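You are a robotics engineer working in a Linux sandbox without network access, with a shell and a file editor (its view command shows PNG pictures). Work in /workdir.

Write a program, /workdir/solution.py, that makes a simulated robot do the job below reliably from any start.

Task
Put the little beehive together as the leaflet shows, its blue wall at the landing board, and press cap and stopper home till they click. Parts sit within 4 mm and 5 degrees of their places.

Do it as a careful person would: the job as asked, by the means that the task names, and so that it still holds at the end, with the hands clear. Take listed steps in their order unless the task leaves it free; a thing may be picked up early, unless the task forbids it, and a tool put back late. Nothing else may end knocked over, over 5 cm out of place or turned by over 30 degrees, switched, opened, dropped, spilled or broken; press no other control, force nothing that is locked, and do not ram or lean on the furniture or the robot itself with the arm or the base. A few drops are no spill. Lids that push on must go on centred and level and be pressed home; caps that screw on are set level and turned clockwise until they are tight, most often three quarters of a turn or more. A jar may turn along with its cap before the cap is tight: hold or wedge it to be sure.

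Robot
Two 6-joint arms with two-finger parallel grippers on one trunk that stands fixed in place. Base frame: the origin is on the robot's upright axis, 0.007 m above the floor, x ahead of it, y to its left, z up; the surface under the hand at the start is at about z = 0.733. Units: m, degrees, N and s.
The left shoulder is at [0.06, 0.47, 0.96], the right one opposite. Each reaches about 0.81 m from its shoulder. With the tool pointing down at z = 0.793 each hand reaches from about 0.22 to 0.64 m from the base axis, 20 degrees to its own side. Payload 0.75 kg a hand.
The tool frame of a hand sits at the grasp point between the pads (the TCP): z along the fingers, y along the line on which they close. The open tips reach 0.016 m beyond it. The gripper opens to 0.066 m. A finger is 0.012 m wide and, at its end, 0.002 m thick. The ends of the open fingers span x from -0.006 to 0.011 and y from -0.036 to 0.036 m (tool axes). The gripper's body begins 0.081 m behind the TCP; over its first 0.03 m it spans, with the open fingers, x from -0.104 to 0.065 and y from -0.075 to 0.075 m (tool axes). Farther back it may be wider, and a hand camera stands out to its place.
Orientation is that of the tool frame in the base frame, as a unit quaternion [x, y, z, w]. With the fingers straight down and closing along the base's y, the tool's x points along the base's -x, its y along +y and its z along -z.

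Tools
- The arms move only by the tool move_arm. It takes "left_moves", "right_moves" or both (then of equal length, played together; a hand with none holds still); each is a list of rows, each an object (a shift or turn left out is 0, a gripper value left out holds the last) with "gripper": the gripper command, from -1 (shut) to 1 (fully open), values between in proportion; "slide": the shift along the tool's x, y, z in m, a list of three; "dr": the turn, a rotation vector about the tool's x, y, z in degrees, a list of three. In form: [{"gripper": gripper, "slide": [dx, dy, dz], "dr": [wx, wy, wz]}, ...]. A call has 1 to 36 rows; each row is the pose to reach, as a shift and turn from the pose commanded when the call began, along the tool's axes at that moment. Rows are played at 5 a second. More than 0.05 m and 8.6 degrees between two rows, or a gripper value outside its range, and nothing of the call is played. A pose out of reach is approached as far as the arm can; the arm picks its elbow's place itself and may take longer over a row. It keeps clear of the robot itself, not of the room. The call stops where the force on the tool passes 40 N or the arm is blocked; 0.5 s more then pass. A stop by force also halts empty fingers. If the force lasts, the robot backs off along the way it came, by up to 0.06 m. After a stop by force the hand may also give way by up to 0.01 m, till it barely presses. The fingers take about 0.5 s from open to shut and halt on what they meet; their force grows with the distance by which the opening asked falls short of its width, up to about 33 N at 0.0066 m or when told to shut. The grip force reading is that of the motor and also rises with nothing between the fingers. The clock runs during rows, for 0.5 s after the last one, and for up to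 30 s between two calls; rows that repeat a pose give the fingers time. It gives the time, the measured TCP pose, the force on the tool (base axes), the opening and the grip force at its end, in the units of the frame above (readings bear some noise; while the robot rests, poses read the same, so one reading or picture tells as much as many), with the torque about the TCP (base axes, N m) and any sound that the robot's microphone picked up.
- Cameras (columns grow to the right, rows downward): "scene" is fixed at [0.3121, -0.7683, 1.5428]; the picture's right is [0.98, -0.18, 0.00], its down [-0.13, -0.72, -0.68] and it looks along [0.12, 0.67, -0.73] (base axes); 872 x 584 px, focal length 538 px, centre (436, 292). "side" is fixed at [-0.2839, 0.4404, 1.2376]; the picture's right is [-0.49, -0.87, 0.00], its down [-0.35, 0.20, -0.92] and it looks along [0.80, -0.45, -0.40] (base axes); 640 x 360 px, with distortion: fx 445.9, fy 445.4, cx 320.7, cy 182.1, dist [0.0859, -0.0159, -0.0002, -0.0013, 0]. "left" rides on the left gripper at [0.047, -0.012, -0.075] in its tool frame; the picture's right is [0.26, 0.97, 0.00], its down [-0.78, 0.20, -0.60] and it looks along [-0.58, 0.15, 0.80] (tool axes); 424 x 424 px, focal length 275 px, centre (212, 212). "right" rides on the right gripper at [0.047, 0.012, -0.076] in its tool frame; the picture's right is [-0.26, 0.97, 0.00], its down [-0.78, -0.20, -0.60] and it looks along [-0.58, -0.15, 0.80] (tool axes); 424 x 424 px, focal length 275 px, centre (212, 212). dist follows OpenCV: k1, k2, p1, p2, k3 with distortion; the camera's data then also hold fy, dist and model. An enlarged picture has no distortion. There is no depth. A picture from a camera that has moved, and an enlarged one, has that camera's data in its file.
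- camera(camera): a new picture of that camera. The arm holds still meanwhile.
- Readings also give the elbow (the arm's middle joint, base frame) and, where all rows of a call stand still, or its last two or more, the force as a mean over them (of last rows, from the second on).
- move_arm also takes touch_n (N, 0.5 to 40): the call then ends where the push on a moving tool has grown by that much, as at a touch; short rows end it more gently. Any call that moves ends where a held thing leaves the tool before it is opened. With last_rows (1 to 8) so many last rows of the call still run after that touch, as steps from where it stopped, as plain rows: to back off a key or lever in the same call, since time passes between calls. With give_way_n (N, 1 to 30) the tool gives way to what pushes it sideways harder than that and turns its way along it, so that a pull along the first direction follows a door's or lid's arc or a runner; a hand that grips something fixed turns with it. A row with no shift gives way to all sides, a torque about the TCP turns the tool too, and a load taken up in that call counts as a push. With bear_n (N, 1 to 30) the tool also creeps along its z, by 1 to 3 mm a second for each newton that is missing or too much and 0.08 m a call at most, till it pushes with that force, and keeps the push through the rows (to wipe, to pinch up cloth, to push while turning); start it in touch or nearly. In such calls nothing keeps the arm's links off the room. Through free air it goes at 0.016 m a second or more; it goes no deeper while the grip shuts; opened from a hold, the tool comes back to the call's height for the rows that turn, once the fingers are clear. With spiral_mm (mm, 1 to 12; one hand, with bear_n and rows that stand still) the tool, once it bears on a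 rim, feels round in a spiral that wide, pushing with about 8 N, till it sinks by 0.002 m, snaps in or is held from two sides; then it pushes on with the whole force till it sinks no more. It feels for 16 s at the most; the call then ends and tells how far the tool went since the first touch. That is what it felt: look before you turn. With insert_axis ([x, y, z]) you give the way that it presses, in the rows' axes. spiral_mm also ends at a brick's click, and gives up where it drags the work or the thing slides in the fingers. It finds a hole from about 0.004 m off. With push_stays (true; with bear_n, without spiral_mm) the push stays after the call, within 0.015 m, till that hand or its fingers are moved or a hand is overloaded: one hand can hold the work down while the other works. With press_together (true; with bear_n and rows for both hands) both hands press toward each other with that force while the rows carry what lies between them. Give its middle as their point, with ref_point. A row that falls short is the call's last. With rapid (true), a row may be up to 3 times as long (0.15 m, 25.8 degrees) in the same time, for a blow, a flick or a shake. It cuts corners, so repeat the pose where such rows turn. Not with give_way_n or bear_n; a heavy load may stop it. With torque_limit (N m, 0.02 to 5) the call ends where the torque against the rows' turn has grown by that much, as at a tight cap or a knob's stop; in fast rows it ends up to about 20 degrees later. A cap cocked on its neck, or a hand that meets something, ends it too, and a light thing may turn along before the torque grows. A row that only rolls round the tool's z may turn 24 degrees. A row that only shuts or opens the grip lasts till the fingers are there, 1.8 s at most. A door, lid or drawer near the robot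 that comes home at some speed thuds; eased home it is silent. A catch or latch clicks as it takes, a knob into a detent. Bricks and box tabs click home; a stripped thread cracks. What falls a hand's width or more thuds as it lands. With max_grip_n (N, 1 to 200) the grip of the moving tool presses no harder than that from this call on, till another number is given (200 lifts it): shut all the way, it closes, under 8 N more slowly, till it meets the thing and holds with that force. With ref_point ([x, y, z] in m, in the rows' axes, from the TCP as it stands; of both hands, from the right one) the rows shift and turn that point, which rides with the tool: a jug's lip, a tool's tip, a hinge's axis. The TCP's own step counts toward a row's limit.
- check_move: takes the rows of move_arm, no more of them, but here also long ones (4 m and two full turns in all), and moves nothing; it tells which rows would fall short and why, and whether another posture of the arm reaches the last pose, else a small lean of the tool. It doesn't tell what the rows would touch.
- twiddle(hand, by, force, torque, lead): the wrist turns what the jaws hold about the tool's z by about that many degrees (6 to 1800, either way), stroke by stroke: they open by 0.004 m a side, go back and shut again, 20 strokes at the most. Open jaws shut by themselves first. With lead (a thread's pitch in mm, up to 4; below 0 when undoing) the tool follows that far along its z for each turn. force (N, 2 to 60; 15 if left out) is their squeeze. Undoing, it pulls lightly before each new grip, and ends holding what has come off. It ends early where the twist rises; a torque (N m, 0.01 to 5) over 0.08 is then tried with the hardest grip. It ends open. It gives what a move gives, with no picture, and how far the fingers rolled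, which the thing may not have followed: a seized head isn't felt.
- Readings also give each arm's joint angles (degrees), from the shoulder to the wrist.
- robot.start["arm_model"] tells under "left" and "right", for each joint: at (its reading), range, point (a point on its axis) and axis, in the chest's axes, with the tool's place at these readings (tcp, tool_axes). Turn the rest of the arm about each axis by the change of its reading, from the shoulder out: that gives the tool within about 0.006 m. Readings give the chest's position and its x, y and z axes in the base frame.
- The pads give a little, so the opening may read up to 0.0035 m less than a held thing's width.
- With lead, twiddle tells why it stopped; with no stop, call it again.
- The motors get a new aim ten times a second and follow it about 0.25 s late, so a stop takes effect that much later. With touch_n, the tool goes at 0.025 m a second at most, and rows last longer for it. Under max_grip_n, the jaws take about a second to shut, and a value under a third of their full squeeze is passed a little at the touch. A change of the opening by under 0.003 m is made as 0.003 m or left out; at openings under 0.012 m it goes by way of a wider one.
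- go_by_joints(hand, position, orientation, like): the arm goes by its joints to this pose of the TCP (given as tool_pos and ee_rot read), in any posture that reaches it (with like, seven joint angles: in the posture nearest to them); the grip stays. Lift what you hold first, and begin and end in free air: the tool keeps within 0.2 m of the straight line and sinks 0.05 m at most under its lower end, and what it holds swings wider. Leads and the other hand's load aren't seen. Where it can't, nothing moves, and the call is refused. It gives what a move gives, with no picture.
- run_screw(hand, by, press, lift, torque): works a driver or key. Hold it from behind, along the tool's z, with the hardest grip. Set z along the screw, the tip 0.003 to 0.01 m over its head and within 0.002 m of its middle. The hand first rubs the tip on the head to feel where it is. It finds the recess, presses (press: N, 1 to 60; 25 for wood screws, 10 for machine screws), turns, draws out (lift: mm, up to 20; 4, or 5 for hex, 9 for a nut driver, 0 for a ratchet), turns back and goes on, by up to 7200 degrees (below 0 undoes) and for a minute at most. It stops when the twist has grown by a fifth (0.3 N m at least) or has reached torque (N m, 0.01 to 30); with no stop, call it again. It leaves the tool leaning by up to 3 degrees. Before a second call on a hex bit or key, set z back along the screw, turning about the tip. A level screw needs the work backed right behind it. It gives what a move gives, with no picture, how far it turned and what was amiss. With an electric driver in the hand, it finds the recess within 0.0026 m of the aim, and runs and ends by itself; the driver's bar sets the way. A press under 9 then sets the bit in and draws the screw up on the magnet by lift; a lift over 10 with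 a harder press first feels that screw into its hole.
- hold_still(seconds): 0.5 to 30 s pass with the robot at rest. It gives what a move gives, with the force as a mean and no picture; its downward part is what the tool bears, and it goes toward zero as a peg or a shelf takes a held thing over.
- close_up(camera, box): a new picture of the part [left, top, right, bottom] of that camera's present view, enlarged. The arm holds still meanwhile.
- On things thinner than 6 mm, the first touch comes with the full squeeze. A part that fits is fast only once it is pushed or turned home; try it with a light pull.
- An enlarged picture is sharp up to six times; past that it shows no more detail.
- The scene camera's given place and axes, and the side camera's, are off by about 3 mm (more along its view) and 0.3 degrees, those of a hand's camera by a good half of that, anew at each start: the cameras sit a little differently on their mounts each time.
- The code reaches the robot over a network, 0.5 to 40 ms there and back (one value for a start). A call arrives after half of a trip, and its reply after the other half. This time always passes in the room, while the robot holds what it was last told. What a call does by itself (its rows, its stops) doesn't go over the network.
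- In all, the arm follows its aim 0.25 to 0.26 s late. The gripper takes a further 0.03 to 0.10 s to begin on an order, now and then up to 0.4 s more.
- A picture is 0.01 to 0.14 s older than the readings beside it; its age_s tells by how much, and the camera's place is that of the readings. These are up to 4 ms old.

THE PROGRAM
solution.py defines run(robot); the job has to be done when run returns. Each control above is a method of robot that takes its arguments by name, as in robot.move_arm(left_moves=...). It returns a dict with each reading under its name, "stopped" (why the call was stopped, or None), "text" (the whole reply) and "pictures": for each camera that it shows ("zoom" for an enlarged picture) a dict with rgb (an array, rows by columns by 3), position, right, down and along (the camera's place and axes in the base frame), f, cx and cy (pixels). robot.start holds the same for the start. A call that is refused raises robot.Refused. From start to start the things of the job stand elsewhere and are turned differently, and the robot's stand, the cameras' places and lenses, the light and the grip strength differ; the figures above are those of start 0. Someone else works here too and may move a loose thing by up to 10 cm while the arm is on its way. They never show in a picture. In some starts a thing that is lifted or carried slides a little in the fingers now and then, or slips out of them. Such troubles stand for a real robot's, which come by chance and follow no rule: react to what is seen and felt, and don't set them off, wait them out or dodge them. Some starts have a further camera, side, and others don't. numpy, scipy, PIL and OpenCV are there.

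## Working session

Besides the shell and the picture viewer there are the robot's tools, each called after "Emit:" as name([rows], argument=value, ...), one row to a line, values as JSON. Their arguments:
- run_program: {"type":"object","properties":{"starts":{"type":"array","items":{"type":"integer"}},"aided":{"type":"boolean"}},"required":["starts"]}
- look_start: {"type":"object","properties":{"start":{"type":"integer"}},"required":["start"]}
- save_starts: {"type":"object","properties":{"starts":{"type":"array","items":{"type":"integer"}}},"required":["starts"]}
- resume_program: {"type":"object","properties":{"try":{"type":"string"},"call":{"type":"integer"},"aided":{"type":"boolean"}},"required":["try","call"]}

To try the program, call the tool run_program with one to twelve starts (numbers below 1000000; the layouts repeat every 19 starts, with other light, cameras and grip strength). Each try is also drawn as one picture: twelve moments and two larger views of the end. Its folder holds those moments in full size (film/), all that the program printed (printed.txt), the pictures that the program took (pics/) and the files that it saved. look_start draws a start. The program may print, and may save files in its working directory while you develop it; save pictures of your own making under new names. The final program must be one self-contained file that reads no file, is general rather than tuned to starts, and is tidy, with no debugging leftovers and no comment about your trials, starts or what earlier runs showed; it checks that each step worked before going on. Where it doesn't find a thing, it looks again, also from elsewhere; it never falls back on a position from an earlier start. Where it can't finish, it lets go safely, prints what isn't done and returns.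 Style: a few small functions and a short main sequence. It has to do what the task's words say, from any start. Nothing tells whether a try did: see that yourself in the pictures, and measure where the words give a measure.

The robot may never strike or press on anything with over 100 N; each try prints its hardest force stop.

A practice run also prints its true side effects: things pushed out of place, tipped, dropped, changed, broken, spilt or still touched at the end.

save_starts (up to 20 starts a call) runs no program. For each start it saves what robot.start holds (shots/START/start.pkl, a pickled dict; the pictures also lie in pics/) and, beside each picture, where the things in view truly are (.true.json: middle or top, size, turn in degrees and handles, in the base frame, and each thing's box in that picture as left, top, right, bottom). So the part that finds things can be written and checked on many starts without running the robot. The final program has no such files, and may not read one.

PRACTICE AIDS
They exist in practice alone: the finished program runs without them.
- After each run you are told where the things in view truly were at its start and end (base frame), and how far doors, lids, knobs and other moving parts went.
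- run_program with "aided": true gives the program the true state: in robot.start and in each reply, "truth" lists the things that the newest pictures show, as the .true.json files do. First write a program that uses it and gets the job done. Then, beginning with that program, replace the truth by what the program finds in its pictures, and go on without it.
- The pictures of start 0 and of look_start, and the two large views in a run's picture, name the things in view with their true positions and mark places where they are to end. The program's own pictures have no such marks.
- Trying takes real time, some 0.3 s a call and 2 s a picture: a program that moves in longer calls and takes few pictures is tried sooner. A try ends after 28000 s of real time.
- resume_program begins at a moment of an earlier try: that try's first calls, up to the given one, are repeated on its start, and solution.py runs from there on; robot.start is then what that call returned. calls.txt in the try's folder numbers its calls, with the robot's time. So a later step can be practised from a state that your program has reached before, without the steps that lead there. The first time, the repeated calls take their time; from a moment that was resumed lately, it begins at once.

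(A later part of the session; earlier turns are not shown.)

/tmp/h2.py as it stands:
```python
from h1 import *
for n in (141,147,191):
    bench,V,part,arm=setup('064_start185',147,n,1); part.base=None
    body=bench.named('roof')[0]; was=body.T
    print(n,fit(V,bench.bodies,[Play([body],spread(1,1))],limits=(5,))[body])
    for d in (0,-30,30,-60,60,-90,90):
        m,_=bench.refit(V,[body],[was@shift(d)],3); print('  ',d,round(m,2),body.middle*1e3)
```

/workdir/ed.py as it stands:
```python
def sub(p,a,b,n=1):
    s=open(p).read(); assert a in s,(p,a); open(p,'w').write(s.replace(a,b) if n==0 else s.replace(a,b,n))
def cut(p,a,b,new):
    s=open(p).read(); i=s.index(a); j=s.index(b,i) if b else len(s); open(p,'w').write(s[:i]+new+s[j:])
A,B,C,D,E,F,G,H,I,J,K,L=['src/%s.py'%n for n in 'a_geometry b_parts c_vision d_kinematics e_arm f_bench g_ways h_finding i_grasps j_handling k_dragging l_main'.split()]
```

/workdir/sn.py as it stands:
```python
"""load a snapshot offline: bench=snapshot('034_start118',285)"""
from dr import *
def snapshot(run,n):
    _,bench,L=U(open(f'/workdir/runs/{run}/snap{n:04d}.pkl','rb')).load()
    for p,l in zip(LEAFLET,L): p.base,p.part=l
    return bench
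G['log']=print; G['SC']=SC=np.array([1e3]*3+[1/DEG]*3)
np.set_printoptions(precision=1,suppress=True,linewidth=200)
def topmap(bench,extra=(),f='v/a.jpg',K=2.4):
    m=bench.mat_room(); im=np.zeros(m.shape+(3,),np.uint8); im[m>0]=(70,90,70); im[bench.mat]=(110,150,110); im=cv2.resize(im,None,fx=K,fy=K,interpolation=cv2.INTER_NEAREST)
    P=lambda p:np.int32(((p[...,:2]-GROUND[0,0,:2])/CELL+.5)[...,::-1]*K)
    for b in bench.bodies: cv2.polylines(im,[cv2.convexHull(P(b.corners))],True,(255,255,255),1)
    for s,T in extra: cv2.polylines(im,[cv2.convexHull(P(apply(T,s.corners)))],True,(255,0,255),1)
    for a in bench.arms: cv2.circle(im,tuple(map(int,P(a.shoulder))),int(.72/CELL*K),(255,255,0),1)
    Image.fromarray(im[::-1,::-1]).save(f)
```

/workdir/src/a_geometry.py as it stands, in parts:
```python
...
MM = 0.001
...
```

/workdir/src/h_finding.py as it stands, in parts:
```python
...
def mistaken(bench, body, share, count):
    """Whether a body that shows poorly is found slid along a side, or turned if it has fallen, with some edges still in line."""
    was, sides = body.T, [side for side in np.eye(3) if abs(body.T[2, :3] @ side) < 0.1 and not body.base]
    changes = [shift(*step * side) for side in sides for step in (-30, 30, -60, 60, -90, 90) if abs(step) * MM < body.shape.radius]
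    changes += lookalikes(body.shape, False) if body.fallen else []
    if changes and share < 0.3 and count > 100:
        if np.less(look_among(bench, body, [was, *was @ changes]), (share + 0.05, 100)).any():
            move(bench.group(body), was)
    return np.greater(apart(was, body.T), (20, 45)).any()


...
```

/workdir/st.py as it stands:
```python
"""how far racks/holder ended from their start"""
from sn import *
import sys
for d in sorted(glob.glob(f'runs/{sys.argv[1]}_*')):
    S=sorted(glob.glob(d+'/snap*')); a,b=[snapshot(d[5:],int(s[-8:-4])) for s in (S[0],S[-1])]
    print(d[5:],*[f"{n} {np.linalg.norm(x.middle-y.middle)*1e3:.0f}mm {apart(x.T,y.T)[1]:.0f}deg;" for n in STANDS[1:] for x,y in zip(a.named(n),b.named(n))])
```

```bash
cd /workdir && sed -i 's/for d in (0,-30,30,-60,60,-90,90)/for d in (-40,-45,-50,-70,-75,-80)/' /tmp/h2.py; export OMP_NUM_THREADS=1 OPENBLAS_NUM_THREADS=1; PYTHONPATH=$PYTHONPATH:/workdir:/tmp python3 /tmp/h2.py; sed -n 150,226p src/c_vision.py
```

```text
141 (np.float64(0.1361099080451857), np.int64(844))
   -40 0.21 [ 665.3 -629.   771. ]
   -45 0.38 [ 663.8 -640.1  770.3]
   -50 0.39 [ 663.8 -640.1  770.2]
   -70 0.39 [ 663.8 -640.1  770.2]
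   -75 0.22 [ 659.8 -655.9  771.2]
   -80 0.23 [ 659.7 -657.4  771.1]
147 (np.float64(0.21578124147024214), np.int64(322))
   -40 0.29 [ 664.9 -628.6  771.4]
   -45 0.48 [ 662.6 -639.7  771.3]
   -50 0.49 [ 662.6 -639.7  771.3]
   -70 0.49 [ 662.5 -639.8  771.4]
   -75 0.49 [ 662.6 -639.9  771.4]
   -80 0.27 [ 658.6 -660.6  771.3]
191 (np.float64(0.19079704443834752), np.int64(719))
   -40 0.25 [ 665.5 -629.2  770.3]
   -45 0.25 [ 665.4 -629.3  770.3]
   -50 0.4 [ 662.9 -640.8  770.7]
   -70 0.39 [ 662.8 -640.8  770.7]
   -75 0.25 [ 660.5 -654.2  770.4]
   -80 0.25 [ 659.4 -659.7  770.4]
        self.members, self.basis = members, basis
        self.pivot = members[0].T[:3, 3].copy() if pivot is None else pivot
        self.amount, self.doubt = np.zeros(basis.shape[1]), basis @ basis.T

    def set(self, amount):
        M = motion(self.basis @ amount, self.pivot) @ inv(motion(self.basis @ self.amount, self.pivot))
        self.amount = amount
        for member in self.members:
            member.T = M @ member.T


def edge_evidence(view, bodies, plays, others, limit, spacing):
    """For each visible edge point: how the plays move it, the edges found near it and its blur."""
    points, pixels, across, index, paint, own = visible_edges(view, bodies, others, spacing)
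    scale = view.f / view.project(points)[1]
    lean = ((pixels - view.centre) * across).sum(1) / view.f
    gain = (across @ view.T[:3, :2].T - np.outer(lean, view.T[:3, 2])) * scale[:, None]
    columns = []
    for play in plays:
        sign = np.array([b in play.members for b in bodies], float)[index] - (view in play.members)
        columns.append(np.c_[gain, np.cross(points - play.pivot, gain)] @ play.basis * sign[:, None])
    J = np.hstack(columns)
    if not len(J):
        return J, np.zeros((0, 5)), np.zeros((0, 5)), scale, scale, index
    reach = int(np.clip(2.5 * np.percentile(np.linalg.norm(J, axis=1), 85), 4, limit))
    place, weight = edge_peaks(view, pixels, across, paint, own, reach)
    return J, place, weight, np.hypot(0.6, 0.25 * MM * scale), np.full(len(J), reach), index


def best_amounts(J, place, weight, blur, reach, current, draws):
    """Searches the plays' amounts that lay the edge points on found edges."""
    n, trust = J.shape[1], min(0.3, 60 / len(J))
    J, place, weight = J.astype(np.float32), place.astype(np.float32), weight.astype(np.float32)

    def pull(steps, width):
        miss = ((steps.astype(np.float32) @ J.T)[:, None] - place.T) / width.astype(np.float32)
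        return weight.T * np.exp(-0.5 * np.minimum(miss * miss, 40))

    def merit(steps, width):
        return trust * np.log(0.1 + pull(steps, width).max(1)).sum(1) - 0.5 * ((current + steps) ** 2).sum(1)

    steps = np.zeros((1, n))
    if draws:
        size = min(1.0, np.median(reach / (np.linalg.norm(J, axis=1) + 1e-6)) / 2)
        trials = np.random.default_rng(0).normal(size=(draws, n)) * size
        steps = np.vstack([steps, trials[np.argsort(-merit(trials, np.maximum(blur, reach / 7)))[:draws // 16]]])
    for part in (5, 7, 10, 14, 20, 30, 60, 60):
        width = np.maximum(blur, reach / part)
        share = pull(steps, width)
        share /= (share.sum(1, keepdims=True) + 0.1) * np.float32(width ** 2 / trust)
        stiffness = (J.T * share.sum(1)[:, None]) @ J + np.eye(n)
        steps = np.linalg.solve(stiffness, ((share * place.T).sum(1) @ J - current)[..., None])[..., 0]
    k = np.argmax(merit(steps, 1.5 * blur))
    return current + steps[k], inv(stiffness[k]), pull(steps[k:k + 1], 1.5 * blur)[0].max(0)


def fit(views, bodies, plays, others=(), limits=(36, 12, 5), spacing=7):
    """Moves the plays till the bodies' edges lie on those in the views.

    Gives, for each body, the share of its edge points that the pictures bear out, and their number.
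    """
    support = {body: (0.0, 0) for body in bodies}
    for limit in limits:
        found = [edge_evidence(view, bodies, plays, others, limit, spacing) for view in views]
        *evidence, index = [np.concatenate(column) for column in zip(*found)]
        if len(index) < 8:
            break
        current = np.concatenate([play.amount for play in plays])
        amounts, doubt, borne = best_amounts(*evidence, current, 6 * limit if limit > 8 else 0)
        for play in plays:
            n = len(play.amount)
            play.set(amounts[:n])
            play.doubt = play.basis @ doubt[:n, :n] @ play.basis.T
            amounts, doubt = amounts[n:], doubt[n:, n:]
        support = {b: (borne[index == k].sum() / max((index == k).sum(), 1), (index == k).sum())
                   for k, b in enumerate(bodies)}
    return support
```

```bash
cd /workdir && cat > /tmp/e.py <<'EOF'
from ed import *
sub(H,'for step in (-30, 30, -60, 60, -90, 90) if abs(step) * MM < body.shape.radius]','for step in range(-100, 101, 20) if 0 < abs(step) * MM < body.shape.radius]')
sub(H,'if changes and share < 0.3 and count > 100:','if changes and share < (0.36 if body.shape.radius > 0.1 else 0.3) and count > 100:')
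EOF
PYTHONPATH=$PYTHONPATH:/workdir python3 /tmp/e.py; timeout 500 ./mk 2 5
```

```text
missing []
missing []
```

Emit:
run_program(starts=[185,192,193,194,195,196,197])

```text
start 185: the program ran to its end; ended at 1385 s after 1690 calls; force stops 0; side effects: none; picture: runs/065_start185/film.png
truly, at the start (base frame, m): hive floor middle [0.691, -0.15, 0.806], turned 179.0 degrees; blue front wall middle [0.732, 0.138, 0.797], turned -89.0 degrees; white back wall middle [0.782, 0.139, 0.797], turned -89.0 degrees; end wall middle [0.686, 0.138, 0.797], turned -89.0 degrees; end wall middle [0.645, 0.137, 0.797], turned -89.0 degrees; yellow entrance slide middle [0.575, -0.33, 0.742], turned 131.0 degrees; green vent slide middle [0.509, -0.107, 0.748], turned -100.0 degrees; comb frame middle [0.55, 0.292, 0.787], turned -102.0 degrees; comb frame middle [0.542, 0.249, 0.787], turned -102.0 degrees; comb frame middle [0.533, 0.206, 0.787], turned -102.0 degrees; comb frame middle [0.524, 0.163, 0.787], turned -102.0 degrees; black feeder middle [0.515, 0.117, 0.787], turned -102.0 degrees; sugar slab middle [0.506, 0.072, 0.783], turned -102.0 degrees; crown board middle [0.492, -0.545, 0.75], turned 98.0 degrees; queen cage middle [0.498, -0.199, 0.774], turned 1.0 degrees; hive roof middle [0.718, -0.456, 0.773], turned -96.0 degrees
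truly, at the end (base frame, m): hive floor middle [0.531, -0.316, 0.806], turned 174.0 degrees; blue front wall middle [0.536, -0.267, 0.821], turned 174.0 degrees; white back wall middle [0.524, -0.392, 0.821], turned -6.0 degrees; end wall middle [0.631, -0.339, 0.821], turned -96.0 degrees; end wall middle [0.43, -0.319, 0.821], turned 84.0 degrees; yellow entrance slide middle [0.537, -0.252, 0.809], turned 174.0 degrees; green vent slide middle [0.523, -0.406, 0.809], turned -6.0 degrees; comb frame middle [0.599, -0.335, 0.821], turned 175.0 degrees; comb frame middle [0.495, -0.325, 0.821], turned -5.0 degrees; comb frame middle [0.565, -0.332, 0.821], turned -5.0 degrees; comb frame middle [0.53, -0.328, 0.821], turned -6.0 degrees; black feeder middle [0.46, -0.321, 0.821], turned -5.0 degrees; sugar slab middle [0.46, -0.321, 0.821], turned -5.0 degrees; crown board middle [0.531, -0.329, 0.875], turned 174.0 degrees; queen cage middle [0.548, -0.331, 0.852], turned 72.0 degrees; hive roof middle [0.531, -0.328, 0.896], turned -5.0 degrees
the fingers do not get round the roof
The wall rack is not back where it stood.
missing []

start 192: the program ran to its end; ended at 1222 s after 1521 calls; force stops 0; side effects: none; picture: runs/065_start192/film.png
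truly, at the start (base frame, m): hive floor middle [0.547, -0.325, 0.799], turned 78.0 degrees; blue front wall middle [0.633, -0.023, 0.79], turned -88.0 degrees; white back wall middle [0.683, -0.022, 0.79], turned -88.0 degrees; end wall middle [0.587, -0.025, 0.79], turned -88.0 degrees; end wall middle [0.545, -0.026, 0.79], turned -88.0 degrees; yellow entrance slide middle [0.344, -0.403, 0.735], turned 160.0 degrees; green vent slide middle [0.415, -0.266, 0.735], turned -98.0 degrees; comb frame middle [0.407, 0.186, 0.78], turned -95.0 degrees; comb frame middle [0.403, 0.142, 0.78], turned -95.0 degrees; comb frame middle [0.4, 0.098, 0.78], turned -95.0 degrees; comb frame middle [0.396, 0.055, 0.78], turned -95.0 degrees; black feeder middle [0.392, 0.008, 0.78], turned -95.0 degrees; sugar slab middle [0.388, -0.038, 0.776], turned -95.0 degrees; crown board middle [0.336, -0.582, 0.743], turned -98.0 degrees; queen cage middle [0.472, -0.154, 0.767], turned 105.0 degrees; hive roof middle [0.527, -0.672, 0.766], turned -103.0 degrees
truly, at the end (base frame, m): hive floor middle [0.547, -0.325, 0.799], turned 78.0 degrees; blue front wall middle [0.596, -0.335, 0.814], turned 78.0 degrees; white back wall middle [0.473, -0.308, 0.814], turned -102.0 degrees; end wall middle [0.513, -0.421, 0.814], turned 168.0 degrees; end wall middle [0.556, -0.223, 0.814], turned 168.0 degrees; yellow entrance slide middle [0.61, -0.338, 0.802], turned 78.0 degrees; green vent slide middle [0.458, -0.305, 0.802], turned -102.0 degrees; comb frame middle [0.521, -0.391, 0.814], turned -103.0 degrees; comb frame middle [0.543, -0.287, 0.814], turned 77.0 degrees; comb frame middle [0.528, -0.356, 0.814], turned -103.0 degrees; comb frame middle [0.536, -0.322, 0.814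], turned -103.0 degrees; black feeder middle [0.551, -0.253, 0.814], turned -103.0 degrees; sugar slab middle [0.553, -0.253, 0.814], turned 78.0 degrees; crown board middle [0.535, -0.322, 0.868], turned 78.0 degrees; queen cage middle [0.532, -0.34, 0.845], turned 24.0 degrees; hive roof middle [0.534, -0.323, 0.889], turned 78.0 degrees
the right hand has met something
the right hand has met something
missing []

start 193: the program ran to its end; ended at 1241 s after 1499 calls; force stops 0; side effects: none; picture: runs/065_start193/film.png
truly, at the start (base frame, m): hive floor middle [0.564, -0.085, 0.804], turned -106.0 degrees; blue front wall middle [0.655, 0.182, 0.795], turned -95.0 degrees; white back wall middle [0.705, 0.178, 0.795], turned -95.0 degrees; end wall middle [0.609, 0.186, 0.795], turned -95.0 degrees; end wall middle [0.567, 0.19, 0.795], turned -95.0 degrees; yellow entrance slide middle [0.406, -0.113, 0.74], turned 157.0 degrees; green vent slide middle [0.331, -0.03, 0.782], turned -98.0 degrees; comb frame middle [0.482, 0.328, 0.785], turned -104.0 degrees; comb frame middle [0.472, 0.285, 0.785], turned -104.0 degrees; comb frame middle [0.461, 0.243, 0.785], turned -104.0 degrees; comb frame middle [0.45, 0.2, 0.785], turned -104.0 degrees; black feeder middle [0.556, 0.423, 0.779], turned -48.0 degrees; sugar slab middle [0.427, 0.11, 0.78], turned -104.0 degrees; crown board middle [0.293, -0.352, 0.748], turned -103.0 degrees; queen cage middle [0.276, -0.206, 0.771], turned 87.0 degrees; hive roof middle [0.519, -0.394, 0.77], turned -131.0 degrees
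truly, at the end (base frame, m): hive floor middle [0.493, -0.344, 0.804], turned -143.0 degrees; blue front wall middle [0.464, -0.305, 0.819], turned -143.0 degrees; white back wall middle [0.539, -0.405, 0.819], turned 37.0 degrees; end wall middle [0.582, -0.294, 0.819], turned 127.0 degrees; end wall middle [0.421, -0.416, 0.819], turned -53.0 degrees; yellow entrance slide middle [0.455, -0.293, 0.806], turned -143.0 degrees; comb frame middle [0.557, -0.312, 0.819], turned -143.0 degrees; comb frame middle [0.474, -0.376, 0.819], turned -143.0 degrees; comb frame middle [0.531, -0.335, 0.819], turned -143.0 degrees; comb frame middle [0.502, -0.355, 0.819], turned -143.0 degrees; black feeder middle [0.446, -0.396, 0.819], turned 37.0 degrees; sugar slab middle [0.446, -0.395, 0.818], turned -143.0 degrees; crown board middle [0.503, -0.355, 0.873], turned -143.0 degrees; queen cage middle [0.517, -0.345, 0.849], turned 76.0 degrees; hive roof middle [0.502, -0.355, 0.893], turned -143.0 degrees; red feed stopper middle [0.447, -0.397, 0.87], turned 2.0 degrees
missing []

start 194: the program ran to its end; ended at 1339 s after 1606 calls; force stops 0; side effects: none; picture: runs/065_start194/film.png
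truly, at the start (base frame, m): hive floor middle [0.507, -0.066, 0.799], turned -86.0 degrees; blue front wall middle [0.556, 0.206, 0.79], turned -78.0 degrees; white back wall middle [0.605, 0.217, 0.79], turned -78.0 degrees; end wall middle [0.511, 0.196, 0.79], turned -78.0 degrees; end wall middle [0.47, 0.187, 0.79], turned -78.0 degrees; yellow entrance slide middle [0.401, -0.143, 0.735], turned 97.0 degrees; green vent slide middle [0.327, -0.23, 0.735], turned 148.0 degrees; comb frame middle [0.325, 0.352, 0.78], turned -86.0 degrees; comb frame middle [0.329, 0.308, 0.78], turned -86.0 degrees; comb frame middle [0.332, 0.264, 0.78], turned -86.0 degrees; comb frame middle [0.335, 0.22, 0.78], turned -86.0 degrees; black feeder middle [0.338, 0.173, 0.78], turned -86.0 degrees; sugar slab middle [0.341, 0.128, 0.776], turned -86.0 degrees; crown board middle [0.356, -0.412, 0.743], turned -90.0 degrees; queen cage middle [0.663, -0.129, 0.767], turned 139.0 degrees; hive roof middle [0.589, -0.434, 0.766], turned 169.0 degrees
truly, at the end (base frame, m): hive floor middle [0.482, -0.333, 0.799], turned -135.0 degrees; blue front wall middle [0.447, -0.298, 0.814], turned -135.0 degrees; white back wall middle [0.536, -0.387, 0.814], turned 45.0 degrees; end wall middle [0.562, -0.272, 0.814], turned 135.0 degrees; end wall middle [0.419, -0.414, 0.814], turned -45.0 degrees; yellow entrance slide middle [0.437, -0.287, 0.801], turned -135.0 degrees; green vent slide middle [0.546, -0.398, 0.801], turned 45.0 degrees; comb frame middle [0.491, -0.343, 0.814], turned -136.0 degrees; comb frame middle [0.517, -0.318, 0.814], turned 45.0 degrees; comb frame middle [0.466, -0.367, 0.814], turned 45.0 degrees; comb frame middle [0.542, -0.294, 0.814],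 turned 44.0 degrees; black feeder middle [0.442, -0.392, 0.814], turned -135.0 degrees; sugar slab middle [0.442, -0.392, 0.814], turned 45.0 degrees; crown board middle [0.49, -0.343, 0.868], turned -135.0 degrees; queen cage middle [0.502, -0.332, 0.845], turned 53.0 degrees; hive roof middle [0.49, -0.343, 0.889], turned -135.0 degrees
the yellow slide has shifted in the fingers
the end wall has shifted in the fingers
the frame is not where it was
the cage has shifted in the fingers
missing []

start 195: the program ran to its end; ended at 1335 s after 1690 calls; force stops 0; side effects: none; picture: runs/065_start195/film.png
truly, at the start (base frame, m): hive floor middle [0.558, -0.158, 0.802], turned -77.0 degrees; blue front wall middle [0.617, 0.118, 0.793], turned -118.0 degrees; white back wall middle [0.661, 0.094, 0.793], turned -118.0 degrees; end wall middle [0.576, 0.14, 0.793], turned -118.0 degrees; end wall middle [0.539, 0.159, 0.793], turned -118.0 degrees; yellow entrance slide middle [0.372, -0.308, 0.743], turned -129.0 degrees; green vent slide middle [0.281, -0.12, 0.753], turned 62.0 degrees; comb frame middle [0.409, 0.275, 0.783], turned -102.0 degrees; comb frame middle [0.4, 0.232, 0.783], turned -102.0 degrees; comb frame middle [0.39, 0.189, 0.783], turned -102.0 degrees; comb frame middle [0.381, 0.146, 0.783], turned -102.0 degrees; black feeder middle [0.425, 0.36, 0.777], turned -136.0 degrees; sugar slab middle [0.362, 0.055, 0.779], turned -102.0 degrees; crown board middle [0.308, -0.55, 0.746], turned -94.0 degrees; queen cage middle [0.387, -0.169, 0.77], turned 110.0 degrees; hive roof middle [0.527, -0.515, 0.769], turned -110.0 degrees
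truly, at the end (base frame, m): hive floor middle [0.435, -0.248, 0.802], turned -112.0 degrees; blue front wall middle [0.389, -0.229, 0.817], turned -112.0 degrees; white back wall middle [0.506, -0.276, 0.817], turned 68.0 degrees; end wall middle [0.484, -0.159, 0.817], turned -22.0 degrees; end wall middle [0.409, -0.347, 0.817], turned 158.0 degrees; yellow entrance slide middle [0.376, -0.223, 0.804], turned -112.0 degrees; green vent slide middle [0.519, -0.282, 0.804], turned 68.0 degrees; comb frame middle [0.473, -0.188, 0.817], turned -112.0 degrees; comb frame middle [0.433, -0.285, 0.817], turned -112.0 degrees; comb frame middle [0.461, -0.22, 0.817], turned -112.0 degrees; comb frame middle [0.447, -0.253, 0.817], turned -112.0 degrees; black feeder middle [0.423, -0.318, 0.817], turned 68.0 degrees; sugar slab middle [0.419, -0.317, 0.817], turned 68.0 degrees; crown board middle [0.447, -0.254, 0.871], turned -112.0 degrees; hive roof middle [0.447, -0.253, 0.892], turned 68.0 degrees; slide stand middle [0.318, -0.11, 0.748], turned -102.0 degrees
the roof is not where it was
the roof is not where it was
the roof is not where it was
the fingers do not get round the frame
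missing []

start 196: the program ran to its end; ended at 1337 s after 1648 calls; force stops 0; side effects: none; picture: runs/065_start196/film.png
truly, at the start (base frame, m): hive floor middle [0.581, -0.172, 0.799], turned -14.0 degrees; blue front wall middle [0.649, 0.095, 0.79], turned -121.0 degrees; white back wall middle [0.692, 0.069, 0.79], turned -121.0 degrees; end wall middle [0.61, 0.119, 0.79], turned -121.0 degrees; end wall middle [0.574, 0.141, 0.79], turned -121.0 degrees; yellow entrance slide middle [0.331, -0.064, 0.735], turned 154.0 degrees; green vent slide middle [0.43, -0.068, 0.751], turned -95.0 degrees; comb frame middle [0.454, 0.29, 0.78], turned -105.0 degrees; comb frame middle [0.443, 0.248, 0.78], turned -105.0 degrees; comb frame middle [0.432, 0.205, 0.78], turned -105.0 degrees; comb frame middle [0.42, 0.163, 0.78], turned -105.0 degrees; black feeder middle [0.409, 0.117, 0.78], turned -105.0 degrees; sugar slab middle [0.397, 0.073, 0.776], turned -105.0 degrees; crown board middle [0.316, -0.466, 0.743], turned -105.0 degrees; queen cage middle [0.302, -0.189, 0.767], turned -14.0 degrees; hive roof middle [0.51, -0.503, 0.766], turned -94.0 degrees
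truly, at the end (base frame, m): hive floor middle [0.493, -0.264, 0.799], turned -22.0 degrees; blue front wall middle [0.473, -0.31, 0.814], turned -22.0 degrees; white back wall middle [0.522, -0.193, 0.814], turned 158.0 degrees; end wall middle [0.405, -0.213, 0.814], turned -112.0 degrees; end wall middle [0.592, -0.29, 0.814], turned 68.0 degrees; yellow entrance slide middle [0.468, -0.323, 0.802], turned -22.0 degrees; green vent slide middle [0.527, -0.18, 0.802], turned 158.0 degrees; comb frame middle [0.433, -0.226, 0.814], turned -22.0 degrees; comb frame middle [0.531, -0.264, 0.814], turned 158.0 degrees; comb frame middle [0.465, -0.238, 0.814], turned -22.0 degrees; comb frame middle [0.498, -0.251, 0.814], turned -23.0 degrees; black feeder middle [0.563, -0.278, 0.814], turned 157.0 degrees; sugar slab middle [0.562, -0.28, 0.814], turned 157.0 degrees; crown board middle [0.498, -0.252, 0.868], turned -22.0 degrees; queen cage middle [0.482, -0.245, 0.845], turned -36.0 degrees; hive roof middle [0.499, -0.252, 0.889], turned 158.0 degrees
the floor is not as it seemed
missing []

start 197: the program ran to its end; ended at 1231 s after 1532 calls; force stops 0; side effects: none; picture: runs/065_start197/film.png
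truly, at the start (base frame, m): hive floor middle [0.497, 0.006, 0.8], turned -87.0 degrees; blue front wall middle [0.494, 0.267, 0.791], turned -82.0 degrees; white back wall middle [0.543, 0.274, 0.791], turned -82.0 degrees; end wall middle [0.448, 0.261, 0.791], turned -82.0 degrees; end wall middle [0.407, 0.255, 0.791], turned -82.0 degrees; yellow entrance slide middle [0.273, 0.135, 0.736], turned -63.0 degrees; green vent slide middle [0.399, -0.111, 0.748], turned -143.0 degrees; comb frame middle [0.282, 0.439, 0.781], turned -82.0 degrees; comb frame middle [0.289, 0.395, 0.781], turned -82.0 degrees; comb frame middle [0.295, 0.352, 0.781], turned -82.0 degrees; comb frame middle [0.301, 0.308, 0.781], turned -82.0 degrees; black feeder middle [0.308, 0.262, 0.781], turned -82.0 degrees; sugar slab middle [0.314, 0.216, 0.777], turned -82.0 degrees; crown board middle [0.348, -0.324, 0.744], turned -80.0 degrees; queen cage middle [0.359, -0.013, 0.768], turned -142.0 degrees; hive roof middle [0.558, -0.314, 0.767], turned -75.0 degrees
truly, at the end (base frame, m): hive floor middle [0.477, -0.307, 0.8], turned -140.0 degrees; blue front wall middle [0.446, -0.269, 0.815], turned -139.0 degrees; white back wall middle [0.528, -0.365, 0.815], turned 40.0 degrees; end wall middle [0.562, -0.251, 0.815], turned 130.0 degrees; end wall middle [0.409, -0.382, 0.815], turned 130.0 degrees; yellow entrance slide middle [0.436, -0.258, 0.803], turned -139.0 degrees; green vent slide middle [0.537, -0.376, 0.803], turned 40.0 degrees; comb frame middle [0.486, -0.317, 0.815], turned 40.0 degrees; comb frame middle [0.514, -0.295, 0.815], turned 40.0 degrees; comb frame middle [0.459, -0.338, 0.815], turned 40.0 degrees; comb frame middle [0.54, -0.271, 0.815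], turned 40.0 degrees; black feeder middle [0.433, -0.362, 0.815], turned 41.0 degrees; sugar slab middle [0.433, -0.361, 0.815], turned 40.0 degrees; crown board middle [0.486, -0.317, 0.869], turned -140.0 degrees; queen cage middle [0.498, -0.306, 0.846], turned 155.0 degrees; hive roof middle [0.486, -0.317, 0.89], turned 40.0 degrees
missing []
```

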